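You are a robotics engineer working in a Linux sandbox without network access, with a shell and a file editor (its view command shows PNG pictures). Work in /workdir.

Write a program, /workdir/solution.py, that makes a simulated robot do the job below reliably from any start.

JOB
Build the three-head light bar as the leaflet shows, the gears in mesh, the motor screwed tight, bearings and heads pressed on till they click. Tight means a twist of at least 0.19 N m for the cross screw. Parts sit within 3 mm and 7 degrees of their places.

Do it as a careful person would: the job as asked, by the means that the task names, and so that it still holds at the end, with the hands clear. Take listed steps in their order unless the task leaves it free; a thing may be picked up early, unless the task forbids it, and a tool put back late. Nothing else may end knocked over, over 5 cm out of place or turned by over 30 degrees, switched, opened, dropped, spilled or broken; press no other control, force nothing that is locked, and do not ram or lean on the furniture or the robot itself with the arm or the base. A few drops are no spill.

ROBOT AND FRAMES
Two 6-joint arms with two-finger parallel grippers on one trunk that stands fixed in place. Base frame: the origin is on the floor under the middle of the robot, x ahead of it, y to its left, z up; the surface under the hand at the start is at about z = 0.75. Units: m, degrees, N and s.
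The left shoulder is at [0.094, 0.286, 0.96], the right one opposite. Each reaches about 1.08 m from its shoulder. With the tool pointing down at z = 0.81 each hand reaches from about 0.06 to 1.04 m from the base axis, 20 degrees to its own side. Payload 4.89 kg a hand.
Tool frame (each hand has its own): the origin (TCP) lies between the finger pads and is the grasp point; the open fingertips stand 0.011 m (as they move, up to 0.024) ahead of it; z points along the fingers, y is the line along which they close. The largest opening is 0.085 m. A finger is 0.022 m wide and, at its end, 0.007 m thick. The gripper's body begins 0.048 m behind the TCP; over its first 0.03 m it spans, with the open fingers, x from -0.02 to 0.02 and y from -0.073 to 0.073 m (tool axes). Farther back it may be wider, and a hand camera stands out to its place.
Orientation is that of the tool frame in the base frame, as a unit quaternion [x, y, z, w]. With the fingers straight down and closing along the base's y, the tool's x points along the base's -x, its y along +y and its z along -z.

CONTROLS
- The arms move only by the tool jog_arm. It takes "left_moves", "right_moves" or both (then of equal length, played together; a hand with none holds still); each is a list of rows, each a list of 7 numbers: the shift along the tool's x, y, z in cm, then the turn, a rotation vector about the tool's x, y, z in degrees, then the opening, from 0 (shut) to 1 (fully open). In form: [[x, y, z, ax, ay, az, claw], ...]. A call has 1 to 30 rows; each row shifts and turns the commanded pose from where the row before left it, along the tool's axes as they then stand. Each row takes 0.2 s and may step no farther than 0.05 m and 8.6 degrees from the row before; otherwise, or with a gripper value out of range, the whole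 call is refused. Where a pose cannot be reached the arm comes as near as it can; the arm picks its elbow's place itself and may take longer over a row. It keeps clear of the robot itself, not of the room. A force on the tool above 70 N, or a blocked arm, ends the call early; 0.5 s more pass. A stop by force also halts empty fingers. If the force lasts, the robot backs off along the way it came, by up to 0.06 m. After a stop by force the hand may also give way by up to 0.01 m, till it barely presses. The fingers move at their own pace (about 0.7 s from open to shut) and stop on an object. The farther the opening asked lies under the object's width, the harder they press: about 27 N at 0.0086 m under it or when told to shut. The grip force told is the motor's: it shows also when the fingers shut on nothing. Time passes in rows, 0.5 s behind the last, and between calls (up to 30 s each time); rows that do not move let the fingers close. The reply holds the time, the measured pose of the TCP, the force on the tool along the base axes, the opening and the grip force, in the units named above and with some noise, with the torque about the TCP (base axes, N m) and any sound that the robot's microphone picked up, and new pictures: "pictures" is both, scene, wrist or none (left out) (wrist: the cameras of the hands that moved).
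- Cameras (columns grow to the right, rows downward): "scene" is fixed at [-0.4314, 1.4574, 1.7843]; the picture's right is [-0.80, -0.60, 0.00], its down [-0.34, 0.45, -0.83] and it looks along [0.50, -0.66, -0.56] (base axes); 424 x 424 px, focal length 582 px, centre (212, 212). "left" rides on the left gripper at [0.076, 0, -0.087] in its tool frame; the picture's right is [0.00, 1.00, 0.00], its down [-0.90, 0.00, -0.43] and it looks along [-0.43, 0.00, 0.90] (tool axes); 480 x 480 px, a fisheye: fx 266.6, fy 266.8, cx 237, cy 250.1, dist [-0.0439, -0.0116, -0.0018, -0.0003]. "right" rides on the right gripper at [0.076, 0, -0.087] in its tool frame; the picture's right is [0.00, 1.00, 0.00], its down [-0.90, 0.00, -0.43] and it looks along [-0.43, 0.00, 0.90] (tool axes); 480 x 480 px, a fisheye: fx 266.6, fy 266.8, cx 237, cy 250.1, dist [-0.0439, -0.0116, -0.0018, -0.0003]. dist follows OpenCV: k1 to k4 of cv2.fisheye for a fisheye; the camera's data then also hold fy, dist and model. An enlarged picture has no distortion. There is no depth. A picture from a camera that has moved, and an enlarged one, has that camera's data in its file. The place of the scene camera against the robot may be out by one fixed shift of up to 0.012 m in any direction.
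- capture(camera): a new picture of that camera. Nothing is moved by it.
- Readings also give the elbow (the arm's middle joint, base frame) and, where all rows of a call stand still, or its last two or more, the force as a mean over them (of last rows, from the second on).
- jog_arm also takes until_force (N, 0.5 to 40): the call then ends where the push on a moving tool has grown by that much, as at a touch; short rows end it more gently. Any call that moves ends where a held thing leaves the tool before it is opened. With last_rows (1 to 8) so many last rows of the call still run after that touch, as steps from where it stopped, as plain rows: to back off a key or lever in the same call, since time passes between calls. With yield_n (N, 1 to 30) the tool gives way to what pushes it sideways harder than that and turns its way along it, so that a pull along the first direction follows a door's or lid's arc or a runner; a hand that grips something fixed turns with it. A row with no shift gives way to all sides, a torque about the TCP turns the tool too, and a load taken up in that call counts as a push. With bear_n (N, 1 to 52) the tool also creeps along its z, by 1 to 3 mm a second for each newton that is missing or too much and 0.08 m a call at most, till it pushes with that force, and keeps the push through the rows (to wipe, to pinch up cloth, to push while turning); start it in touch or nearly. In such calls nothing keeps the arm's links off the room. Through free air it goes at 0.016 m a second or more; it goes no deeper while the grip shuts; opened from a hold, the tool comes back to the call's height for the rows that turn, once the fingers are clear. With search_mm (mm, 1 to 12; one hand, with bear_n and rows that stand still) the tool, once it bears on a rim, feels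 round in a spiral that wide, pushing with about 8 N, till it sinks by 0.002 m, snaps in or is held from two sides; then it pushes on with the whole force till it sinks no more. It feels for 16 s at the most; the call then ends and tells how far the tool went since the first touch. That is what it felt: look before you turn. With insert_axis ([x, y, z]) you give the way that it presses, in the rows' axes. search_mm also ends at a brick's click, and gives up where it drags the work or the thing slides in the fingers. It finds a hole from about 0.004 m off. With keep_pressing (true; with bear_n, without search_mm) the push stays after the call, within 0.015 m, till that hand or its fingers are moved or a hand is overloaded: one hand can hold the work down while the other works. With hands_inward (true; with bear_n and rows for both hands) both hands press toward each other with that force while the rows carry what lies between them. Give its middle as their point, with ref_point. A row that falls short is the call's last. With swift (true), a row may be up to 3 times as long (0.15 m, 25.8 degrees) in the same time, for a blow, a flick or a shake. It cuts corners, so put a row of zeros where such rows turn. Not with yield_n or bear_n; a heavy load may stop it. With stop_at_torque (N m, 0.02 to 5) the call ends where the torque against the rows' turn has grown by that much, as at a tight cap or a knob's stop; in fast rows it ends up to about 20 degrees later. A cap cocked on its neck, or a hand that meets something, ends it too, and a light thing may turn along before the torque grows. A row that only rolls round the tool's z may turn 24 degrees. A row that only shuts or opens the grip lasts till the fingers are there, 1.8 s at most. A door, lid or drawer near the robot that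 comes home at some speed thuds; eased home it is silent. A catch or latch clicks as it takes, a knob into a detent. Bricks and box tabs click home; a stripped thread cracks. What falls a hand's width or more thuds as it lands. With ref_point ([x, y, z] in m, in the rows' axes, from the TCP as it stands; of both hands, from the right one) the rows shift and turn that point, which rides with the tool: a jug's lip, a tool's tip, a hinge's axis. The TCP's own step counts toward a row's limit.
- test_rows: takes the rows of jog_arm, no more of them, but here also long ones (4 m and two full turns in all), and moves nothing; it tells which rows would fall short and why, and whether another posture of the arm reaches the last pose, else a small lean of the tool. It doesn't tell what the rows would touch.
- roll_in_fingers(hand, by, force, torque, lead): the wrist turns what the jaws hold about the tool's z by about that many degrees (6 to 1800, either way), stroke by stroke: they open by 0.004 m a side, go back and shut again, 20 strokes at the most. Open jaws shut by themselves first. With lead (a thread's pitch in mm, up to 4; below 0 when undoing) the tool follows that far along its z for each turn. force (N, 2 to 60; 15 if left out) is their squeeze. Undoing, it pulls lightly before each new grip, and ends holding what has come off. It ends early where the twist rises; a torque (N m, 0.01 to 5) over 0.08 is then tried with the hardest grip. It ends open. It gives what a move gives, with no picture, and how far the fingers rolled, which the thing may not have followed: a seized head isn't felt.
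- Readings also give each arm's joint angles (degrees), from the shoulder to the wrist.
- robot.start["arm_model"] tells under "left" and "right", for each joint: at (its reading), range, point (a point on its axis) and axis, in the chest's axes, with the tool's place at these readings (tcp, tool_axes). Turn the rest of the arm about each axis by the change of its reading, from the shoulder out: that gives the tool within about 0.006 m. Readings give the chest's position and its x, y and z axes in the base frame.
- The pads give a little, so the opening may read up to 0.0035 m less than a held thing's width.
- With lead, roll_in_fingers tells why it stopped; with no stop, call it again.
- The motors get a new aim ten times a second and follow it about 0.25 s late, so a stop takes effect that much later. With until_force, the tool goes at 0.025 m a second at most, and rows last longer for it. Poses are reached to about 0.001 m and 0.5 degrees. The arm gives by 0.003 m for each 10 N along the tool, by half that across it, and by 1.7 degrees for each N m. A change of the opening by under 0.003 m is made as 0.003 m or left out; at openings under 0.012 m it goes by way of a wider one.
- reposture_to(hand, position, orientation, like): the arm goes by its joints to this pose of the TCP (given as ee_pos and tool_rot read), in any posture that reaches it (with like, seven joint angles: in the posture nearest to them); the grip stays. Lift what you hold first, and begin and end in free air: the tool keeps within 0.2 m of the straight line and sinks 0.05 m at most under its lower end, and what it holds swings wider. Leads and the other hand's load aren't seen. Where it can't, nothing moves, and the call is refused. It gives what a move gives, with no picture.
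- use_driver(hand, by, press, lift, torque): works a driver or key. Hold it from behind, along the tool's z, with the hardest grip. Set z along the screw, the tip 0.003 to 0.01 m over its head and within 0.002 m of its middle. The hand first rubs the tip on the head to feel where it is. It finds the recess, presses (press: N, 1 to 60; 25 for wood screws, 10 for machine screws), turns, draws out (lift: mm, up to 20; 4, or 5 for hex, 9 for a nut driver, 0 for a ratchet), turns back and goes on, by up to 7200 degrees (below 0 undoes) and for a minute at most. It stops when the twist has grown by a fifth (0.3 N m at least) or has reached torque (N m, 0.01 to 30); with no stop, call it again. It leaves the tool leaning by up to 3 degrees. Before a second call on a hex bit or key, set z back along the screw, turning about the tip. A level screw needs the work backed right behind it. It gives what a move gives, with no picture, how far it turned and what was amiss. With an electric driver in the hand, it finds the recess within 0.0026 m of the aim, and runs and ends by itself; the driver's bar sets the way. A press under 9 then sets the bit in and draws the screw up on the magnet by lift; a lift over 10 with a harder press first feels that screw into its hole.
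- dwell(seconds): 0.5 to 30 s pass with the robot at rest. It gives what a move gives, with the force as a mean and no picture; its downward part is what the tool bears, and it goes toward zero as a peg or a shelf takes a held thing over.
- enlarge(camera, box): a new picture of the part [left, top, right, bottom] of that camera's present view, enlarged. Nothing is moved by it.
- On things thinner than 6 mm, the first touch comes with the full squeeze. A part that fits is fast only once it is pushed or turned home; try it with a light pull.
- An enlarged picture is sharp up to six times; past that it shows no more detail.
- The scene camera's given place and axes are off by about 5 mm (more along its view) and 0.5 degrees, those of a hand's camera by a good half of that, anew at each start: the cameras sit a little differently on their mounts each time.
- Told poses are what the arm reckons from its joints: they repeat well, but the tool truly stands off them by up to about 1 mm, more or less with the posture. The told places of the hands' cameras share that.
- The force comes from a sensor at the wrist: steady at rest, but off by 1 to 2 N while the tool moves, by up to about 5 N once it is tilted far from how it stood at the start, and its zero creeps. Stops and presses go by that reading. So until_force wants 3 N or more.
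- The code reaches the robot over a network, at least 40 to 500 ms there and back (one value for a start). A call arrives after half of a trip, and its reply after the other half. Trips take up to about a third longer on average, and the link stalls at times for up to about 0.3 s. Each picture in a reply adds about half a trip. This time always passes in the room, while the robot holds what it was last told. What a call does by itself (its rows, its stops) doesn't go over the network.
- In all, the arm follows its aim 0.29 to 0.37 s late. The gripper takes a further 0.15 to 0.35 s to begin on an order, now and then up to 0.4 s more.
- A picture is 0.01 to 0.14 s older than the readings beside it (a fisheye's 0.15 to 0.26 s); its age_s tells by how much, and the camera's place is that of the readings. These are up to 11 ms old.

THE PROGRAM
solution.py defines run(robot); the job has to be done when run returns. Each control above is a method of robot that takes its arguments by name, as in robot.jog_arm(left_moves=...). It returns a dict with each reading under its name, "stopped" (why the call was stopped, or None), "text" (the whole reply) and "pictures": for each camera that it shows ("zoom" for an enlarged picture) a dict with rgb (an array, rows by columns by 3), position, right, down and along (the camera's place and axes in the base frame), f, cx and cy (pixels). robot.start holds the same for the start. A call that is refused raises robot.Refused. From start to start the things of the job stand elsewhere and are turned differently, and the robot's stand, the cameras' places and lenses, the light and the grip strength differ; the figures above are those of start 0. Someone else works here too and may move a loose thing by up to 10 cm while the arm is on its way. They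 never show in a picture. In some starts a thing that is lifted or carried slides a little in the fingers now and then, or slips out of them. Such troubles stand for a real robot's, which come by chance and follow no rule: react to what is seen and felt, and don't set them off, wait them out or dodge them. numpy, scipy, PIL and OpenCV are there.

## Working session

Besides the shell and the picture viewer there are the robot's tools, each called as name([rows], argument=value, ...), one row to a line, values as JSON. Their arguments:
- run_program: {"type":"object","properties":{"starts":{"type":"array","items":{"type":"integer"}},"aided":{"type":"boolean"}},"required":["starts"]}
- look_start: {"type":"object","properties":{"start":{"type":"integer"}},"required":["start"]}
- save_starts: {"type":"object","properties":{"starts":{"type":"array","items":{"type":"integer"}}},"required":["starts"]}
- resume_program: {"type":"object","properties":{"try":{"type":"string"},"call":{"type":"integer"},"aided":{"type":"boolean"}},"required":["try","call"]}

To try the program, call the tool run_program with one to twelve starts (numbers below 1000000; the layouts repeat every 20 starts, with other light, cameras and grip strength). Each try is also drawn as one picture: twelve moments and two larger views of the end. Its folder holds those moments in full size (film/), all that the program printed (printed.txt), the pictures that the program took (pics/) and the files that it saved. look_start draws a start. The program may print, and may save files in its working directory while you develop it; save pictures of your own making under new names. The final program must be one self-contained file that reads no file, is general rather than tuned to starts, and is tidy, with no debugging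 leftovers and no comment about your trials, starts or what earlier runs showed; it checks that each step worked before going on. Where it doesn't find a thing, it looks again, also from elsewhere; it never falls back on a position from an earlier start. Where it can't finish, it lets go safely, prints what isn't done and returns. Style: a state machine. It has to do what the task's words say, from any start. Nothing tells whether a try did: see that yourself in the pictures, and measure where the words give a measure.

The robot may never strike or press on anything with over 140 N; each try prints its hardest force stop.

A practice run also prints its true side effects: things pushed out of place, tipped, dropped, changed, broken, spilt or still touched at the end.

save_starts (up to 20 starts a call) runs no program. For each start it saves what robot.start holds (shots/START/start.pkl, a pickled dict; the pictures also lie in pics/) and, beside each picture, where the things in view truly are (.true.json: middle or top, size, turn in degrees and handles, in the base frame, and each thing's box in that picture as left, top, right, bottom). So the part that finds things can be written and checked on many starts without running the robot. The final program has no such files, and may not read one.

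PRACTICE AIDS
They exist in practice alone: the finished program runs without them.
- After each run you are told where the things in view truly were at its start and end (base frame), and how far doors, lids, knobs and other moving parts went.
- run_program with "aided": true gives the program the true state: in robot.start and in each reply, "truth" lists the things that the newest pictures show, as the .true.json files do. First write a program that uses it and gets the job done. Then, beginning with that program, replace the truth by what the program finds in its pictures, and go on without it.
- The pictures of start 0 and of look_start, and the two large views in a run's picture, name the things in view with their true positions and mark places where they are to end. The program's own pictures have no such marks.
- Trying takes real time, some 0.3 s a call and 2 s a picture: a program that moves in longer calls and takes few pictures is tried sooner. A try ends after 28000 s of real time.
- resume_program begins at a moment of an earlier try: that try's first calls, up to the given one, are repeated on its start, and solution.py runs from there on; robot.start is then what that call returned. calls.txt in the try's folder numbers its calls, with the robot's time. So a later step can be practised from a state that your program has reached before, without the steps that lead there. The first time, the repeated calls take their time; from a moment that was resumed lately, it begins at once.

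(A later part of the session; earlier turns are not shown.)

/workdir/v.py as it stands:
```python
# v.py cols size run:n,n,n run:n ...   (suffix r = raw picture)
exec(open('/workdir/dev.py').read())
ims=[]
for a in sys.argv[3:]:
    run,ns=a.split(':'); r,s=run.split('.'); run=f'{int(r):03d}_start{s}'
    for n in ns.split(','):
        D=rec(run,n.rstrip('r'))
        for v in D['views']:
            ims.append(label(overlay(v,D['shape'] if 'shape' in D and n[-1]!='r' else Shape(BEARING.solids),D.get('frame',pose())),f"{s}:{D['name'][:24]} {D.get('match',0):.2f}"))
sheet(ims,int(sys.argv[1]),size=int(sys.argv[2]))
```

```bash
cd /workdir && cat src/50_arm.py src/60_plan.py; cat devlog.py; cat tmp/x3.py
```

```text
# ---------------------------------------------------------------------------------------------
# One arm with its gripper and camera
# ---------------------------------------------------------------------------------------------

FLIP = np.diag([-1.0, 1.0, -1.0])       # between the tool's axes and the hand frame's
CAMERA_AT = np.array([-0.0764, 0.0, 0.087])
WIDEST = 0.085
CALL_ROWS = 30
LINK_RADIUS = 0.055


@lru_cache(maxsize=None)
def hand_hull(opening_mm):
    """The corners of the hand and the planes round each of its pieces, left open toward the wrist
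    so that they also hold the way by which the hand comes."""
    shape = hand_shape(opening_mm * MM)
    pieces = [np.unique(ConvexHull(solid).equations.round(6), axis=0) for solid in shape.solids]
    return shape.corners, [planes[planes[:, 2] < 0.9] for planes in pieces]


class Arm:
    def __init__(self, robot, side):
        self.robot, self.side = robot, side
        self.clicks = 0
        self.read(robot.start)
        self.aim = self.frame.copy()
        self.opening = min(self.width, WIDEST)
        self.load = None                    # the thing in the fingers
        self.held = np.eye(4)               # its frame in the hand frame
        self.lens = robot.start["pictures"][side]
        self.mount = inverse(self.frame) @ View.told_frame(self.lens)
        self.mount_error = np.eye(4)
        model = robot.start["arm_model"][side]
        points, across = np.array(model["point"]), np.array(model["axis"][1])
        links = np.diff(points[[1, 3, 4]], axis=0)
        self.base = robot.start["chest position"] + points[0]
        self.span = np.linalg.norm(links - np.outer(links @ across, across), axis=1).sum()
        self.side_offset = (points[6] - points[0]) @ across
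        self.wrist_link = abs((points[6] - points[5]) @ model["axis"][5])
        self.hand_length = abs((points[5] - model["tcp"]) @ model["axis"][6])

    def read(self, reply):
        self.frame = pose(reply[self.side + "_ee_pos"])
        self.frame[:3, :3] = Rotation.from_quat(reply[self.side + "_tool_rot"]).as_matrix() @ FLIP
        self.force = np.array(reply.get(self.side + "_mean force", reply[self.side + "_wrist_force"]))
        self.torque = np.array(reply[self.side + "_ft_torque"])
        self.width = reply[self.side + "_grip_width"]
        self.clicks += "snap" in str(reply.get("heard"))
        return reply

    # -- reach and room

    def range_to(self, frame):
        return length(frame[:2, 3] - self.base[:2])

    def bearing_to(self, frame):
        return float(np.degrees(np.arctan2(*(frame[:3, 3] - self.base)[1::-1])))

    def heading_to(self, frame):
        """The turn of the arm's first joint that puts the hand at a frame."""
        wrist = frame @ pose(self.hand_length * UP)
        return self.bearing_to(wrist) - np.degrees(np.arcsin(self.side_offset / max(self.range_to(wrist), 0.2)))

    def posture(self, frame, most_roll=165):
        """The hand's yaw as the joints count it and the line from elbow to wrist; None if out of reach."""
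        wrist = carry(frame, self.hand_length * UP) - self.base
        other_base = min(length((point - self.base * (1, -1, 1))[:2]) for point in (frame[:3, 3], self.base + wrist))
        if min(self.range_to(frame), length(wrist[:2])) < 0.21 or other_base < 0.33:
            return None
        heading = self.heading_to(frame)
        across = pose(yaw=heading)[:3, 1]
        outward = unit(np.cross(across, frame[:3, 2]))
        corner = wrist - self.wrist_link * outward
        forearm = corner - self.side_offset * across
        roll = np.degrees(np.arctan2(-outward @ frame[:3, 1], outward @ frame[:3, 0]))
        if not 0.165 < length(forearm) < self.span - 0.006 or abs(roll) > most_roll:
            return None
        rise = np.sqrt(self.span ** 2 - length(forearm) ** 2) / 2
        elbow = forearm / 2 + rise * unit(np.cross(forearm, across))
        yaw = heading + roll + wrap(yaw_of(frame) - heading - roll)
        return yaw, self.base + np.array([elbow, forearm, corner, wrist])

    def turn_to(self, frame):
        """How far the hand has to turn on its way to a frame within reach."""
        here, heading = self.posture(self.aim, 180), self.heading_to(self.aim)
        return self.posture(frame, 180)[0] - (here[0] if here else heading + wrap(yaw_of(self.aim) - heading))

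    def clearance(self, frame, opening, obstacles):
        """The least distance of hand and forearm from the obstacles and the bench; -1 if out of reach."""
        posture = self.posture(frame, 180)
        if posture is None:
            return -1.0
        corners, pieces = hand_hull(round(opening / MM))
        local = carry(inverse(frame), obstacles)
        local = local[(np.abs(local[:, :2]).max(1) < 0.13) & (local[:, 2] > -0.06)]
        gaps = [(local @ planes[:, :3].T + planes[:, 3]).max(1) for planes in pieces]
        tall = obstacles[obstacles[:, 2] > posture[1][:, 2].min() - 2 * LINK_RADIUS]
        for start, end in zip(posture[1], posture[1][1:]):
            along = np.clip((tall - start) @ (end - start) / length(end - start) ** 2, 0, 1)
            gaps.append(np.linalg.norm(tall - start - np.outer(along, end - start), axis=1) - LINK_RADIUS)
        gaps += [3 * (carry(frame, corners)[:, 2] - BENCH_Z), posture[1][:, 2] - LINK_RADIUS - BENCH_Z]
        return float(np.concatenate(gaps).min())

    # -- moving

    def marks(self, frames, stride):
        """Poses that lead from the present aim through the frames, no farther apart than the stride."""
        marks = [self.aim]
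        for end in frames:
            start = marks[-1]
            move = np.r_[end[:3, 3] - start[:3, 3], Rotation.from_matrix(end[:3, :3] @ start[:3, :3].T).as_rotvec()]
            count = int(np.ceil(max(length(move[:3]) / stride, np.degrees(length(move[3:])) / 8.4, 1)))
            marks += [nudged(start, move * k / count) for k in range(1, count + 1)]
        return marks[1:]

    def jog(self, marks, pivot=(0, 0, 0), **options):
        """One call that goes through the marks. Returns why it was stopped, if it was."""
        rows = []
        for start, end in zip([self.aim, *marks], marks):
            step = inverse(start @ pose(pivot)) @ end @ pose(pivot)
            turn = Rotation.from_matrix(step[:3, :3]).as_rotvec(degrees=True)
            rows.append(np.r_[100 * FLIP @ step[:3, 3], FLIP @ turn, self.opening / WIDEST].round(6).tolist())
        call = {self.side + "_moves": rows, **({"ref_point": (FLIP @ pivot).tolist()} if any(pivot) else {})}
        stopped = self.read(self.robot.jog_arm(**call, **options))["stopped"]
        self.aim = marks[-1]
        if not stopped and not options and differ(self.frame, self.aim) > 0.025:
            stopped = "it fell short"
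        if stopped or options:
            self.anchor()
        return stopped

    def anchor(self):
        """Takes the aim from the readings, allowing for how far the arm gives under its load."""
        self.aim = shifted(self.frame, -self.force * (0.15, 0.15, 0.3) * MM * (length(self.force) > 3))

    def follow(self, frames, stride=0.045, rest=0):
        """Moves through the frames in free air, and stays for some rows at the last."""
        marks = self.marks([*frames, *[frames[-1]] * rest], stride)
        while marks:
            stopped = self.jog(marks[:CALL_ROWS])
            if not stopped:
                marks = marks[CALL_ROWS:]
            elif self.load is None and "held thing" in stopped:      # a part that the fingertips pressed
                marks = self.marks(marks[np.argmin([differ(mark, self.frame) for mark in marks]):], stride)
            else:
                raise Trouble(f"the {self.side} arm stopped: {stopped}")
        if rest:
            self.aim = self.frame.copy()

    def settle(self, frame):
        """Goes to a frame nearby and corrects what the readings say is missing."""
        for _ in range(3):
            self.follow([frame], stride=0.02, rest=3)
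            if apart(self.frame, frame) < 0.35 * MM:
                break

    def feel(self, frame, force):
        """Goes slowly toward a frame. Tells whether a touch ended the move."""
        stopped = self.jog(self.marks([frame], max(2 * MM, length(frame[:3, 3] - self.aim[:3, 3]) / 25)),
                           until_force=force)
        if stopped and "as much as was asked" not in stopped:
            raise Trouble(f"the {self.side} arm stopped: {stopped}")
        return bool(stopped)

    def bear(self, force):
        """Pushes along the fingers till what is under them clicks or gives way no more."""
        for _ in range(4):
            clicks = self.clicks
            self.jog([self.aim] * 4, bear_n=force)
            if self.clicks > clicks or self.force[2] > 0.6 * force:
                break

    def feel_round(self, force, width_mm):
        """Pushes straight down and feels round in a spiral till what is held sinks."""
        self.jog([self.aim] * 4, bear_n=force, search_mm=width_mm, insert_axis=(-FLIP @ self.aim[2, :3]).tolist())

    def roll(self, start, angles, pivot, **options):
        """Turns from a frame about a line along the fingers, one row for each angle."""
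        return self.jog([start @ pose(pivot, angle) @ pose(-pivot) for angle in angles], pivot, **options)

    def twist(self, degrees, pivot, force):
        """Turns a little while pushing, and reads the torque at rest."""
        self.roll(self.aim, [degrees] * 3, pivot, bear_n=force)
        return self.torque[2]

    def set_opening(self, opening):
        self.opening = float(min(opening, WIDEST))
        self.follow([self.aim] * 3)
        self.anchor()

    # -- looking

    def _view(self, picture):
        camera = View.told_frame(picture)
        camera[:3, 3] = carry(self.frame, CAMERA_AT)
        return View(picture, camera @ self.mount_error).without(hand_shape(self.width).at(self.frame)[:-2])

    def wide_view(self):
        view = self._view(self.robot.capture(camera=self.side)["pictures"][self.side])
        return view.without(self.load.shape.at(self.frame @ self.held)) if self.load else view

    def close_view(self, points, margin):
        """An enlarged picture that shows the points with a margin round them."""
        camera = View(self.lens, self.frame @ self.mount @ self.mount_error)
        points = np.atleast_2d(points)
        pixels = camera.project(points)
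        extra = margin * camera.pixels_per_metre(points.mean(0))
        low = np.clip(pixels.min(0) - extra, (95, 45), (355, 400))
        high = np.clip(pixels.max(0) + extra, low + 30, (385, 430))
        reply = self.robot.enlarge(camera=self.side, box=[int(round(v)) for v in (*low, *high)])
        return self._view(reply["pictures"]["zoom"])


# ---------------------------------------------------------------------------------------------
# The leaflet's steps, and how each thing is handled (sizes in mm)
# ---------------------------------------------------------------------------------------------

@dataclass
class Handling:
    width: float            # where it is gripped, across its y axis
    tip_z: float            # of the fingertips over its foot
    waist: float            # height of the middle of what is gripped
    hover: tuple            # where it waits, from its place, while both are looked at
    entry: float            # how far over its place it meets what takes it
    proud: float = 0        # how far over its place it is let go
    press: float = 0        # the opening with which the fingertips press it home, if they do
    offset: float = 0       # of the grip along its x axis
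    pitch: float = 0        # of the hand, degrees

    def grip(self):
        """The hand's frame in the thing's frame."""
        frame = pose((self.offset * MM, 0, 0), pitch=self.pitch)
        return shifted(frame, (self.tip_z * MM - carry(frame, hand_hull(self.width)[0])[:, 2].min()) * UP)


HANDLING = {
    bearing: Handling(26, 3, 6, (0, 0, 20), 4, proud=1.5, press=13),
    spindle: Handling(21, 30, 42, (0, 0, 28), 10),
    idler: Handling(21, 8.8, 4, (0, 0, 64), 22),
    sleeve: Handling(16, 6, 19, (0, 0, 48), 31),
    motor: Handling(42, 23, 33, (0, 0, 30), 9),
    screw: Handling(11, 6.8, 15.5, (0, 0, 38), 13.5, proud=6.5),
    head: Handling(46, 19, 26, (0, 0, 36), 10, proud=4.5, press=36),
    block: Handling(20, 15.5, 18, (0, 24, 44), 26, proud=9.5, press=12, offset=38, pitch=15),
    driver: Handling(27, 145, 162, (0, 0, 43), 66),
}
SCREW_RUN = 1700        # degrees that a screw turns at the least before its head comes down
STROKE = 270            # degrees, a whole number of the cross's quarter turns
TIGHT = 0.27            # N m, with a margin over the 0.19 that is asked
DRIVER_TIP = 5 * MM * UP


class State(Enum):
    SURVEY = auto()
    CALIBRATE = auto()
    SEARCH = auto()
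    INSPECT = auto()
    CHOOSE = auto()
    FETCH = auto()
    SET_DOWN = auto()
    ALIGN = auto()
    SEAT = auto()
    PRESS = auto()
    CHECK = auto()
    DRIVE = auto()
    TIGHTEN = auto()
    STOW = auto()
    RECOVER = auto()
    REVIEW = auto()
    GIVE_UP = auto()


@dataclass(eq=False)
class Step:
    text: str
    kind: Kind
    state: State            # what follows once the thing is in the hand
    place: np.ndarray       # of the thing, in the chassis' frame
    yaws: tuple             # of the hand in the chassis' frame that leave room and a good view


def leaflet_steps():
    """The gears' yaws put a tooth against a gap all along the train."""
    def parts(kind, places, yaws=(90, -90)):
        return [Step(f"{kind.name} {number}", kind, State.ALIGN, pose(np.multiply(place[:3], MM), place[3]), yaws)
                for number, place in enumerate(places, 1)]

    screws = parts(screw, [(x, y, 49.9, 0) for x, y in POSTS])
    drives = [Step(f"{step.text} tight", driver, State.DRIVE, step.place, (0,)) for step in screws]
    return [*parts(bearing, [(x, 0, 33, 0) for x in SEATS_X]),
            *parts(spindle, [(x, 0, 35, 0) for x in SEATS_X]),
            *parts(idler, [(x, 0, 45, 10) for x in IDLERS_X], (0, 180)),
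            *parts(sleeve, [(x, y, 33, 0) for x, y in POSTS]),
            *parts(motor, [(MOTOR_X, 0, 45, 0)], (0,)),
            *screws, *drives, Step("driver back in its stand", driver, State.STOW, pose(), ()),
            *parts(head, [(x, 0, 95, 0) for x in SEATS_X]),
            *parts(block, [(x, 0, 8, -90 * np.sign(x)) for x in ENDS_X])]


# ---------------------------------------------------------------------------------------------
# Choosing grips, places and ways
# ---------------------------------------------------------------------------------------------

@dataclass
class Grasp:
    arm: Arm
    thing: Thing
    frame: np.ndarray       # of the hand
    width: float
    rest: np.ndarray        # how the thing is to be put down on the bench; None if it is to be built in
    slack: float = 0        # between each open finger and the thing
    merit: float = 0


def turns(kind, gripped=False):
< truncated lines 318-423 >
...turn in range(0, 360, 90)]
    return best_grasp(bench, arm, thing, [grasp for grasp in grasps if grasp])


def can_build(bench, arm, step):
    """Whether the arm reaches a step's place and some way over it."""
    site = bench.work.frame @ step.place
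    over = site[:3, 3] + (HANDLING[step.kind].grip()[2, 3] + 0.075) * UP
    return arm.posture(pose(over, arm.bearing_to(site))) is not None


def placing_turn(bench, arm, step):
    """Of the turns that make no difference to the held thing at its place, the one that suits the hand."""
    obstacles, choices = bench.obstacles(), []
    for turn in turns(step.kind):
        on_work = step.place @ turn @ inverse(arm.held)
        askew = min(abs(wrap(yaw_of(on_work) - yaw)) for yaw in step.yaws)
        frame = bench.work.frame @ on_work
        if arm.posture(frame) and arm.posture(shifted(frame, 0.06 * UP)):
            room = arm.clearance(shifted(frame, 0.012 * UP), arm.width + 0.01, obstacles) if askew < 30 else 0
            choices.append((min(room / MM, 4) - askew / 8 - abs(arm.turn_to(frame)) / 150, turn))
    if not choices:
        raise Trouble("its place is out of reach")
    return max(choices, key=lambda choice: choice[0])[1]


def resting_pose(bench, arm, builder, rest):
    """The hand's frame that puts the held thing in that rest on a free spot, where the builder can take it."""
    obstacles, thing = bench.obstacles(), arm.load
    spots = level_grid(bench.low + 0.07, bench.high - 0.07, 0.025).reshape(-1, 3)
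    free = cKDTree(obstacles[:, :2]).query(spots[:, :2])[0] - thing.shape.reach
    off_range = np.abs(np.linalg.norm((spots - builder.base)[:, :2], axis=1) - 0.55) - 0.22
    costs = np.linalg.norm(spots - arm.frame[:3, 3], axis=1) + 10 * np.maximum(off_range, 0)
    costs += 10 * np.maximum(0.05 - free, 0) + 100 * (free < 0.01)
    take = final_grasp if tilt_of(rest) < 35 else tipping_grasp
    for _ in range(20):
        spot = spots[costs.argmin()]
        costs += 0.3 * (np.linalg.norm(spots - spot, axis=1) < 0.06)
        frames = [lying(thing.shape, spot, pose(yaw=yaw) @ rest) @ inverse(arm.held) for yaw in range(0, 360, 30)]
        frames = [shifted(frame, max(BENCH_Z + 2.5 * MM - height_of_hand(frame, arm.width), 0) * UP)
                  for frame in frames]
        frames = [frame for frame in frames if arm.posture(frame) and arm.posture(shifted(frame, 0.1 * UP))
                  and arm.posture(frame @ pose(0.07 * UP))]
        for frame in sorted(frames, key=lambda frame: abs(arm.turn_to(frame))):
            if (arm.clearance(frame, arm.width + 0.012, obstacles) > 6 * MM
                    and take(bench, builder, Thing(thing.kind, frame @ arm.held))):
                return frame
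    raise Trouble("there is no free spot on the bench")


def route(bench, arm, goal):
    """Frames that lead straight up, across over all that stands on the bench, and straight down."""
    if arm.posture(goal, 174) is None:
        raise Trouble(f"the {arm.side} arm does not reach")
    start, turn = arm.aim, arm.turn_to(goal)
    obstacles = bench.obstacles()
    obstacles = obstacles[obstacles[:, 2] > BENCH_Z + 0.06]
    floor = BENCH_Z + (0.09 if bench.all(stand) else 0.23)
    leans = [Rotation.from_matrix((pose(yaw=-yaw_of(end)) @ end)[:3, :3]).as_rotvec() for end in (start, goal)]
    innermost = min(0.34, arm.range_to(start), arm.range_to(goal))
    body = hand_hull(round(arm.width / MM))[0]
    if arm.load:
        body = np.vstack([body, carry(arm.held, [(0, 0, 0), *arm.load.shape.corners])])

    def lifted(frame, at_end):
        """The frame raised till it is clear, or None."""
        lowest = carry(frame, body)[:, 2].min()
        needed = floor
        if arm.load and not at_end:
            off = np.linalg.norm((obstacles - (frame @ arm.held)[:3, 3])[:, :2], axis=1)
            needed = obstacles[off < arm.load.shape.radius + 0.03, 2].max(initial=floor - 0.02) + 0.02
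        frame = shifted(frame, max(needed - lowest, 0) * UP)
        while arm.posture(frame, 180):
            if at_end or arm.clearance(frame, max(arm.width, arm.opening), obstacles) > 0.025:
                return frame
            frame = shifted(frame, 0.01 * UP)
        return None

    frames = []
    count = 2 + int(max(apart(start, goal) / 0.04, abs(turn) / 8, 7 * length(leans[1] - leans[0])))
    for share in np.linspace(0, 1, count):
        spot = start[:3, 3] + share * (goal - start)[:3, 3]
        lean = leans[0] + share * (leans[1] - leans[0])
        frame = pose(spot, yaw_of(start) + share * turn) @ nudged(np.eye(4), np.r_[0, 0, 0, lean])
        outward = unit((spot - arm.base) * (1, 1, 0))
        frame = shifted(frame, max(innermost - arm.range_to(frame), 0) * outward)
        tries = (lifted(shifted(frame, aside * outward), share in (0, 1))
                 for aside in (0, 0.03, -0.03, 0.07, -0.07, -0.12, -0.2))
        frames.append(next((frame for frame in tries if frame is not None), None))
    if any(frame is None for frame in frames):
        raise Trouble(f"the {arm.side} arm finds no way")
    heights = ndimage.maximum_filter1d([frame[2, 3] for frame in frames], 3)
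    heights = np.minimum(np.maximum.accumulate(heights), np.maximum.accumulate(heights[::-1])[::-1])
    for frame, height in zip(frames, heights):
        frame[2, 3] = height
        while arm.range_to(frame) > 0.6 and not arm.posture(frame, 180):
            frame[:2, 3] += 0.01 * unit(arm.base[:2] - frame[:2, 3])
    return [frames[0], *frames, frames[-1], goal]


# ---- development only ----
import pickle as _pk, time as _time, io as _io, base64 as _b64, zlib as _zl
from PIL import Image as _Image
np.set_printoptions(precision=2,suppress=True,linewidth=200)
_LOG=[]; _N={'calls':0,'t':0,'pic':0,'tag':''}
def _log(*a):
    with open('log.txt','a') as f: print(f"[{_N['calls']} t{_N['t']:.0f}]",*a,file=f)
def _extra(o):
    return [l.replace('the force on the tool changed by as much as was asked','TOUCH').split('; the commanded pose')[0] for l in o['text'].split('\n') if not l.startswith(('left_','right_','chest','time_s','left joints allow','right joints allow','taken')) and 'has an f, cx' not in l]
class _Proxy:
    def __init__(s,r): s._r=r; s.start=r.start; s.Refused=r.Refused
    def __getattr__(s,n):
        f=getattr(s._r,n)
        def g(**k):
            o=f(**k); _N['calls']+=1; _N['t']=o.get('time_s',_N['t'])
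            if n in('jog_arm','use_driver','test_rows','roll_in_fingers','reposture_to'):
                side='right' if 'right_moves' in k or k.get('hand')=='right' else 'left'; opt={a:b for a,b in k.items() if 'moves' not in a and a not in('hand','press','lift')}; opt.pop('ref_point',0); ex=_extra(o)
                if (opt or ex) and side+'_ee_pos' in o: _log('   ',opt,(np.array(o[side+'_ee_pos'])*1000).round(1),'F',o.get(side+'_mean force',o[side+'_wrist_force']),'w',o[side+'_grip_width'],*(('T',o[side+'_ft_torque'],'ypr',Rotation.from_matrix(Rotation.from_quat(o[side+'_tool_rot']).as_matrix()@FLIP).as_euler('ZYX',degrees=True).round(1)) if n=='use_driver' or 'ref_point' in k else ()),*ex)
            if o.get('truth'):
                with open('truth.pkl','ab') as _f: _pk.dump((_N['calls'],_N['t'],(n,{a:b for a,b in o.items() if a.endswith(('_ee_pos','_tool_rot','_grip_width'))}),o['truth']),_f)
            return o
        return g
def _dump(name,**kw):
    _N['pic']+=1; n=f"{_N['pic']:03d}_{_N['tag']}_{name}"
    with open(n+'.pkl','wb') as f: _pk.dump(kw,f)
    return n
def _pic(p):
    if 'file' not in p:
        _N['rgb']=_N.get('rgb',0)+1; p['file']=f"rgb{_N['rgb']:04d}.pkl"
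        with open(p['file'],'wb') as f: _pk.dump({**p,'rgb':cv2.imencode('.png',p['rgb'],[cv2.IMWRITE_PNG_COMPRESSION,1])[1]},f)
    return p['file']
def _vd(v): return dict(picture=_pic(v.picture),frame=v.frame,hidden=np.packbits(v.hidden))
def _shape_name(sh): return next((n for n,v in globals().items() if v is sh),None) or [np.float32(s) for s in sh.solids]
_fit_pose,_fit_edges=fit_pose,fit_edges
_CTX={}
def fit_pose(views,shape,frame,*a,**k):
    f=_fit_pose(views,shape,frame,*a,**k)
    if views[0].dist is None:
        sn=_shape_name(shape); H=_CTX['job'].arm.frame if frame[2,3]>.5 else np.eye(4)
        n=_dump('fit',views=[_vd(v) for v in views],shape=sn,prior=frame,frame=f.frame,hand=_CTX['job'].arm.frame,match=f.match,width=_CTX['job'].arm.width)
        _log('    fit',n[:3],sn if isinstance(sn,str) else 'work',f'm{f.match:.2f}','d',H[:3,:3].T@f.step[:3]*1000,'r',np.degrees(H[:3,:3].T@f.step[3:]),'at',(f.frame[:3,3]*1000).round(1),'inhand',((inverse(H)@f.frame)[:3,3]*1000).round(1))
    return f
def fit_edges(views,shape,arrange,spread,reaches):
    before=[_vd(v) for v in views]; f=_fit_edges(views,shape,arrange,spread,reaches)
    if len(spread)==12: _log('    cal',_dump('cal',views=[_vd(v) for v in views],before=before,shape=_shape_name(shape),frame=f.frame,prior=arrange(np.zeros(12))[0],match=f.match)[:3],len(views),f'm{f.match:.2f}',f.step*1000)
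    return f
_rec,_str=Bench.recognise,Bench.strays
def _bd(B): return dict(low=B.low,high=B.high,work=B.work and B.work.frame,solids=B.work and _shape_name(B.work.shape),built=[k.name for k in B.built],loose=[(t.kind.name,t.frame,*([t.shape.solids] if t.kind is unknown else [])) for t in B.loose],clutter=B.clutter)
def _recognise(B,views,*a):
    before=_bd(B)
    try: _rec(B,views,*a)
    finally: _log('    bench',_dump('survey',views=[_vd(v) for v in views],bench=_bd(B),before=before)[:3],len(B.loose),'+',len(B.built),'clutter',[len(c) for c in B.clutter],[(round(t.shape.reach*1000),(t.middle[:2]*1000).round()) for t in B.all(unknown)])
def _strays(B,view,near):
    r=_str(B,view,near)
    if r: _log('    strays',_dump('strays',views=[_vd(view)],bench=_bd(B),near=near)[:3],[(round(t.shape.height*1000),t.middle*1000) for t in r])
    return r
Bench.recognise,Bench.strays=_recognise,_strays
_KEEP={n:v for n,v in globals().items() if isinstance(v,(Kind,Shape)) or n.endswith('_grasp') or n in('Job','Arm','Bench','Thing','Grasp','Step','Shape','State','Handling','Mark')}
_KEEP.update({'State.'+s.name:s for s in State})
class _P(_pk.Pickler):
    def persistent_id(s,o):
        if isinstance(o,_Proxy): return 'robot'
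        if isinstance(o,View): return 'none'
        if isinstance(o,np.ndarray) and o.shape==(480,480,3): return 'rgb'
        return next((n for n,v in _KEEP.items() if v is o),None)
class _U(_pk.Unpickler):
    def persistent_load(s,n): return _CTX['robot'] if n=='robot' else None if n=='none' else np.zeros((480,480,3),np.uint8) if n=='rgb' else _KEEP[n]
def _wrap(name,f):
    def g(job,*a):
        _CTX['job']=job; _N['tag']=(job.step.text.replace(' ','') if job.steps else 'end')[:14]+'_'+name
        _log(name.upper(),job.step.text if job.steps else '',f'cpu{_time.process_time():.0f}',*((job.grasp.arm.side,job.find_grasp.__name__,f'merit{job.grasp.merit:.1f} yaw{yaw_of(job.grasp.frame):.0f} tilt{tilt_of(job.grasp.frame):.0f}') if name=='fetch' else ()))
        if name in('choose','recover','drive','align','survey','search'):
            if job.bench.work: job.bench.work.shape.__dict__.pop('points',None) if job.bench.work.shape is not CHASSIS and False else None
            with open(f"state_{_N['calls']:04d}_{name}.pkl",'wb') as o: _P(o).dump(job)
        if _N['t']>TMAX or job.setbacks>SMAX: _log('DEV LIMIT'); print('dev limit'); return None
        if STOP and job.steps and job.step.text.startswith(STOP): job.use(None); return None
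        try: return f(job,*a)
        except (Trouble,job.robot.Refused): raise
        except Exception: import traceback; _log(traceback.format_exc()); print('BUG',traceback.format_exc()[-140:]); return None
    return g
for _s in State: setattr(Job,_s.name.lower(),_wrap(_s.name.lower(),getattr(Job,_s.name.lower())))
def print(*a,**k):
    import builtins
    if 'file' in k: return builtins.print(*a,**k)
    _log('>>',*a)
    if a[0]!='done:': builtins.print(f"[{_N['calls']} t{_N['t']:.0f} {_N['tag']}]",' '.join(map(str,a))[:150])
TMAX=2300; SMAX=9; RESUME=None; STOP=None; SKIP=()
def run(robot):
    robot=_CTX['robot']=_Proxy(robot)
    if RESUME:
        _N['calls']=RESUME[0]; job=_U(_io.BytesIO(_zl.decompress(_b64.b64decode(RESUME[2])))).load()
        for arm in job.arms: arm.read(robot.start) if 'left_ee_pos' in robot.start else None
        job.survey=lambda: (job.__dict__.pop('survey'),State[RESUME[1].upper()])[1]
    else: job=Job(robot)
    job.steps=[s for s in job.steps if not any(k in s.text for k in SKIP)]
    job.run()
def _drop(job,pitch,roll,height):
    arm,bench=job.arm,job.bench; th=arm.load
    if height<0:
        F=[bench.work.frame@pose((-.05,.03,.033-height),y)@inverse(arm.held) for y in range(0,360,45)]; F=[f for f in F if arm.posture(f)]
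        job.travel(min(F,key=lambda f:abs(arm.turn_to(f)))); arm.load=None; arm.set_opening(job.grasp.width+.02); return
    ob=bench.obstacles(); spots=level_grid(bench.low+0.13,(bench.low[0]+.45,bench.high[1]-0.13),0.02).reshape(-1,3)
    free=cKDTree(ob[:,:2]).query(spots[:,:2])[0]
    for spot in spots[np.argsort(-np.minimum(free,.1)+.06*np.linalg.norm(spots-arm.frame[:3,3],axis=1))]:
        F=[lying(th.shape,spot,pose(yaw=y,pitch=pitch,roll=roll)@arm.held)@inverse(arm.held) for y in range(7,360,40)]
        F=[shifted(f,max(height,BENCH_Z+.006-carry(f,hand_hull(85)[0])[:,2].min())*UP) for f in F]
        F=[f for f in F if arm.posture(f) and arm.posture(shifted(f,.12*UP)) and arm.clearance(f,WIDEST,ob)>.015]
        if F: break
    job.travel(F[_N['calls']%len(F)]); arm.load=None; arm.set_opening(job.grasp.width+.035)
    bench.loose.append(Thing(unknown,pose(spot),Shape([turned((25+th.shape.reach/MM,0),(25+th.shape.reach/MM,50),count=12)])))
    _log('dropped',th.kind.name,spot*1000)
def _scatter(job,plan):
    steps=job.steps
    for kind,*how in plan:
        job.steps=[next(s for s in steps if s.kind is kind)]; job.setbacks=1
        try:
            if job.choose() is State.FETCH and job.fetch() is not State.SEARCH: _drop(job,*how)
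        except Trouble as t: print('scatter',t); job.recover(); job.near_place=False
    job.steps=steps; job.setbacks=0

_cal=Job.calibrate; _rwu=right_way_up
def right_way_up(view,frame):
    up=BLOCK.height*(frame[2,2]>0); _log('holes',sample(view.smooth(2.0),view.project(carry(frame,[(x*MM,0,up) for x in (-30,30,-21,21)]))).sum(1),frame[2,2])
    if _N.pop('flip',0) and frame[2,2]>.9: return frame@pose(BLOCK.height*UP,roll=180)
    return _rwu(view,frame)
_sd=Job.step_done
def _sd2(job,*a):
    _N['flip']=_N.get('flipper') and job.step.text=='end block 1'; return _sd(job,*a)
Job.step_done=_sd2
def _cal2(job):
    r=_cal(job); p=min(PLANS,key=lambda p:length(np.subtract(p,job.robot.start['left_ee_pos'][:2])))
    if length(np.subtract(p,job.robot.start['left_ee_pos'][:2]))>.002: return r
    _N['flipper']=not PLANS[p][0]; _scatter(job,PLANS[p][0]); job.steps=[s for s in job.steps if s.text in PLANS[p][1]]
    return State.SURVEY
Job.calibrate=_cal2
```

```bash
cd /workdir && sed -n 100,215p src/60_plan.py; cat dev.py; cat tmp/t43.py
```

```text
    slack: float = 0        # between each open finger and the thing
    merit: float = 0


def turns(kind, gripped=False):
    """The turns of a thing that make no difference to its place, or to a grip on it."""
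    period = kind.period if kind.period >= 60 or (kind.period and not gripped) else 10
    return [pose(yaw=yaw) for yaw in np.arange(0, 359, period)]


def lying(shape, spot, rest):
    """The frame of a shape that lies on a spot, turned like the rest."""
    frame = shifted(rest, spot - carry(rest, shape.middle))
    return shifted(frame, (spot[2] - carry(frame, shape.corners)[:, 2].min()) * UP)


def look_pose(frame, thing):
    """The hand drawn back from a grip far enough to see the thing."""
    rise = max(thing.top + 0.055, BENCH_Z + 0.115) - frame[2, 3]
    return frame @ pose(rise * UP)


def best_grasp(bench, arm, thing, grasps):
    """The one with most room for the open hand; among equals the one least turned and tilted."""
    obstacles = bench.obstacles(but=thing)
    obstacles = obstacles[(np.abs(obstacles - thing.middle).max(1) < 0.2) | (obstacles[:, 2] > BENCH_Z + 0.05)]
    possible = []
    for grasp in grasps:
        frame = grasp.frame
        if arm.posture(frame) and arm.posture(look_pose(frame, thing)) and arm.posture(shifted(frame, 0.1 * UP)):
            merit = grasp.merit - abs(arm.turn_to(frame)) / 150 - tilt_of(frame) / 20
            for slack in (6 * MM, 4.5 * MM, 3 * MM):
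                room = min(slack, arm.clearance(frame, grasp.width + 2 * slack, obstacles))
                if room > 1 * MM:
                    possible.append(replace(grasp, slack=slack, merit=merit + room / MM))
                if room == slack or room < -3 * MM:
                    break
    return max(possible, key=lambda grasp: grasp.merit, default=None)


def final_grasp(bench, arm, thing):
    """A grip from which the thing can be built in."""
    handling = HANDLING[thing.kind]
    return best_grasp(bench, arm, thing, [
        Grasp(arm, thing, thing.frame @ turn @ handling.grip(), handling.width * MM, None)
        for turn in turns(thing.kind, True) if tilt_of(thing.frame) < 35])


def passing_grasp(bench, arm, thing):
    """A grip, leaning if need be, that serves to put a standing thing where it is easier to take."""
    handling = HANDLING[thing.kind]
    grips = [(replace(handling, tip_z=tip_z, offset=0, pitch=pitch).grip(), merit) for pitch in (0, -15, 15, -25, 25)
             for tip_z, merit in ((handling.tip_z, 0), (thing.shape.height / MM - 8, -4))]
    return best_grasp(bench, arm, thing, [
        Grasp(arm, thing, thing.frame @ turn @ grip, handling.width * MM, np.eye(4), merit=merit)
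        for turn in turns(thing.kind, True) for grip, merit in grips if tilt_of(thing.frame) < 35])


def height_of_hand(frame, opening):
    """Of its lowest corner."""
    return carry(frame, hand_hull(round(opening / MM))[0])[:, 2].min()


def pinch(arm, thing, tips, rest):
    """The grip with the fingertips at about that frame, centred on what lies between the pads; or None."""
    local = carry(inverse(tips) @ thing.frame, thing.shape.points)
    across = local[(np.abs(local[:, 0]) < 11 * MM) & (local[:, 2] > 0), 1]
    if len(across) == 0 or (width := np.ptp(across)) > WIDEST - 0.015:
        return None
    frame = tips @ pose((0, across.min() + width / 2, finger_reach(width)))
    return Grasp(arm, thing, frame, width, rest) if height_of_hand(frame, width) > thing.floor + 0.8 * MM else None


def tippings(thing):
    """The ways to tip a fallen thing into a handier rest, about an axis along which the fingers can close.
    Each is (yaw of the hand, rest, rank of that rest)."""
    rests = [[pose(pitch=pitch, roll=roll) @ turn for turn in turns(thing.kind, True)]
             for pitch, roll in ((0, 0), *thing.kind.rests)]
    now = np.argmax([max(rest[2, :3] @ thing.frame[2, :3] for rest in alike) for alike in rests])
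    for rank, alike in enumerate(rests[:now]):
        for rest in alike if rank else alike[:1]:
            rising = thing.frame[:3, :3] @ rest[2, :3]
            axis = np.abs(unit(np.cross(UP, rising)) @ thing.frame[:3, :3])
            if rising[2] > -0.7 and (axis.max() > 0.98 if thing.kind.period == 180 else axis[2] < 0.08):
                yield np.degrees(np.arctan2(rising[1], rising[0])), rest, rank


def tipping_grasp(bench, arm, thing):
    """A leaning grip on a fallen thing, from which the hand tips it up by leaning the other way."""
    waist, grasps = carry(thing.frame, HANDLING[thing.kind].waist * MM * UP), []
    if waist[2] < thing.floor + 4 * MM:
        waist = 2 * thing.middle - waist
    facings = (0,) if thing.kind is driver else (0, 180)        # the camera has to see the driver from the side
    for (yaw, rest, rank), lean, facing in itertools.product(tippings(thing), range(30, 66, 5), facings):
        choices = []
        for depth, aside in ((18, 0), (12, 0), (8, 0), (8, 3), (6, 4.5), (4.5, 6.5), (3, 8)):
            if grasp := pinch(arm, thing, pose(waist, yaw, lean) @ pose((-aside * MM, 0, -depth * MM), facing), rest):
                put = lying(thing.shape, np.zeros(3), rest) @ inverse(thing.frame) @ grasp.frame
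                gap = min(height_of_hand(put, grasp.width) / MM, 4)
                grasp.merit = gap / 2 + depth / 4 - (tilt_of(put) + max(tilt_of(put), lean)) / 20 - 5 * rank
                choices += [grasp] if gap > -12 else []
        grasps += sorted(choices, key=lambda grasp: grasp.merit)[-1:]
    return best_grasp(bench, arm, thing, grasps)


def shifting_grasp(bench, arm, thing):
    """A grip from above, along or across a thing, that only serves to lay it elsewhere."""
    tips = np.r_[thing.middle[:2], max(thing.floor + 2.5 * MM, thing.top - 0.03)]
    yaws = [np.degrees(np.arctan2(y, x)) for x, y, z in thing.frame[:3, ::2].T if abs(z) < 0.8]
    grasps = [pinch(arm, thing, pose(tips, yaws[-1] + turn) @ pose((aside * MM, 0, rise * MM)), thing.frame)
              for rise in (0, 7) for aside in (0, -7, 7) for turn in range(0, 360, 90)]
    return best_grasp(bench, arm, thing, [grasp for grasp in grasps if grasp])


def can_build(bench, arm, step):
    """Whether the arm reaches a step's place and some way over it."""
import glob,pickle,json,sys,time
from PIL import Image
for _f in sorted(glob.glob('/workdir/src/[1-8]*.py')): exec(compile(open(_f).read(),_f,'exec'))
np.set_printoptions(precision=3,suppress=True,linewidth=170)
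def load(f): return pickle.load(open(f,'rb'))
def overlay(view,shape,frame,k=2,im=None,gamma=0.7):
    if im is None:
        im=cv2.resize(view.picture['rgb'],None,fx=k,fy=k,interpolation=cv2.INTER_CUBIC); im=(255*(im/255)**gamma).astype(np.uint8)
        c,_=cv2.findContours(cv2.resize(view.hidden,None,fx=k,fy=k),cv2.RETR_LIST,cv2.CHAIN_APPROX_SIMPLE); cv2.drawContours(im,c,-1,(0,200,255),1)
    e=expected_edges(view,shape,frame)
    for p in e.pixels: cv2.circle(im,tuple(np.round(((p+0.5)*k-0.5)*16).astype(int)),12,(255,0,255),-1,cv2.LINE_AA,4)
    return im
def sheet(ims,cols,out='/workdir/tmp/a.png',size=None):
    ims=[cv2.resize(i,(size,size),interpolation=cv2.INTER_AREA) if size else i for i in ims]
    while len(ims)%cols: ims.append(np.zeros_like(ims[0]))
    Image.fromarray(np.vstack([np.hstack(ims[i:i+cols]) for i in range(0,len(ims),cols)])).save(out)
def per_mark(views,shape,frames):
    """median outward offset (mm) of every mark and the outline"""
    for name,sh in [('outline',Shape(shape.solids,shape.outline))]+[(f'r{np.linalg.norm((m.loop-m.loop.mean(0))[0])/MM:.1f} z{m.loop[0,2]/MM:.1f} s{m.side}',Shape(shape.solids,None,[m])) for m in shape.marks]:
        out=[]
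        for v,F in zip(views,frames):
            e=expected_edges(v,sh,F)
            if not len(e.points): out.append('   -   '); continue
            s=v.pixels_per_metre(carry(F,e.points.mean(0))); o,st=find_edges(v.smooth(1),e,max(2,.7*MM*s)); m=st>7
            out.append(f'{np.median(o[m])/s/MM if m.any() else 0:+.2f}/{np.median(st):2.0f}')
        print(f'{name:18s}',' '.join(out))
def vload(f):
    P=load(f if f.endswith('pkl') else f'/workdir/runs/{f}.pkl'); v=View(P,P['frame'])
    if 'hand' in P: v=v.without(hand_shape(P["width"]).at(P["hand"])[:-2])
    return v
def unview(d):
    v=View(d['picture'],d['frame']); v.hidden=np.unpackbits(d['hidden']).reshape(v.size,v.size).copy(); return v
def rec(run,n):
    f=glob.glob(f'/workdir/runs/{run}/{int(n):03d}_*.pkl')[0]; D=load(f); D['name']=f.split('/')[-1][:-4]
    for d in D['views']:
        if isinstance(d['picture'],str): d['picture']=load(f"/workdir/runs/{run}/{d['picture']}"); d['picture']['rgb']=cv2.imdecode(d['picture']['rgb'],1)
    D['views']=[unview(d) for d in D['views']]
    if 'shape' in D: D['shape']=globals()[D['shape']] if isinstance(D['shape'],str) else Shape([np.float64(s) for s in D['shape']],marks=CHASSIS.marks)
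    return D
def truths(run):
    out=[]
    with open(f'/workdir/runs/{run}/truth.pkl','rb') as f:
        while True:
            try: out.append(pickle.load(f))
            except EOFError: return out
def label(im,t): cv2.putText(im,t,(5,22),0,.7,(255,255,0),2); return im
exec(open('/workdir/dev.py').read())
ims=[]
for run,n,kind in [('019_start0',16,driver),('019_start0',17,screw),('019_start0',18,sleeve),('019_start0',19,head),('019_start0',21,spindle),('019_start19',197,block)]:
    D=rec(run,n); D.update({} if 'solids' in D else dict(frame=pose((.548,.221,.75)),solids=[turned((57,0),(57,20))])); t0=time.time(); f=find_fallen(D['views'],kind,Thing(unknown,D['frame'],Shape(D['solids'])))
    print(kind.name,f'{f.match:.2f} tilt {tilt_of(f.frame):.0f}',carry(f.frame,kind.shape.middle)*1000,f'{time.time()-t0:.1f}s')
    ims+=[label(overlay(v,kind.shape,f.frame),f'{kind.name} {f.match:.2f}') for v in D['views']]
sheet(ims,6,size=330)
```

```bash
cd /workdir && ls runs | tail -20; ls runs/023_start28 | grep -v rgb | grep -v state | tail -20; for s in 28 29 30 31 32 33 34; do echo == $s; grep -A8 REVIEW runs/023_start$s/log.txt | grep fit | awk '{print $5,$6}' | tr '\n' ' '; echo; done; df -h /workdir | tail -1
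```

```text
021_start26
021_start27
021_start5
022_start28
022_start29
022_start3
022_start30
022_start31
022_start32
022_start33
022_start34
022_start5
023_start28
023_start29
023_start30
023_start31
023_start32
023_start33
023_start34
023_start5
220_endblock1_align_fit.pkl
221_endblock1_check_fit.pkl
222_endblock2_fetch_fit.pkl
223_endblock2_align_fit.pkl
224_endblock2_align_fit.pkl
225_endblock2_align_fit.pkl
226_endblock2_check_fit.pkl
227_end_review_fit.pkl
228_end_review_fit.pkl
229_end_review_fit.pkl
230_end_review_fit.pkl
231_end_review_fit.pkl
calls.txt
film
film.png
log.txt
pics
printed.txt
solution.py
truth.pkl
== 28
HEAD m0.78 HEAD m0.87 HEAD m0.69 BLOCK m0.34 BLOCK m0.50 
== 29
HEAD m0.79 HEAD m0.84 HEAD m0.72 BLOCK m0.54 BLOCK m0.42 
== 30
HEAD m0.78 HEAD m0.84 HEAD m0.68 BLOCK m0.59 BLOCK m0.53 
== 31
HEAD m0.76 HEAD m0.83 HEAD m0.69 BLOCK m0.55 BLOCK m0.46 
== 32
HEAD m0.77 HEAD m0.86 HEAD m0.69 BLOCK m0.63 BLOCK m0.53 
== 33
HEAD m0.81 HEAD m0.89 HEAD m0.67 BLOCK m0.64 BLOCK m0.49 
== 34
HEAD m0.74 HEAD m0.84 HEAD m0.69 BLOCK m0.64 BLOCK m0.46 
/dev/vda        252G  8.7G   73G  11% /
```

```bash
cd /workdir && python3 v.py 2 900 23.28:230,231 && grep -A8 REVIEW runs/023_start28/log.txt
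```

```text
[642 t1457] REVIEW  cpu67
[644 t1462]     fit 227 HEAD m0.78 d [0.24 1.06 0.09] r [-0.07  0.03  0.  ] at [596.8 335.5 844.7] inhand [  -0.6   86.3 -264.6]
[644 t1462]     fit 228 HEAD m0.87 d [0.37 0.62 0.02] r [-0.04  0.04  0.  ] at [596.6 232.  844.7] inhand [  -0.1  -17.1 -265.1]
[644 t1462]     fit 229 HEAD m0.69 d [0.33 0.26 0.  ] r [-0.03  0.01  0.  ] at [596.3 128.7 844.7] inhand [   0.2 -120.5 -265.5]
[644 t1462]     fit 230 BLOCK m0.34 d [-0.13  0.39  0.04] r [-0.01  0.01 -1.33] at [596.6 423.3 757.7] inhand [  -1.2  174.5 -351.3]
[644 t1462]     fit 231 BLOCK m0.50 d [ 0.11  0.39 -0.04] r [-0.02  0.   -0.94] at [595.9  76.3 757.6] inhand [   0.2 -172.5 -352.8]
[644 t1462] >> Not done: end block 1
```

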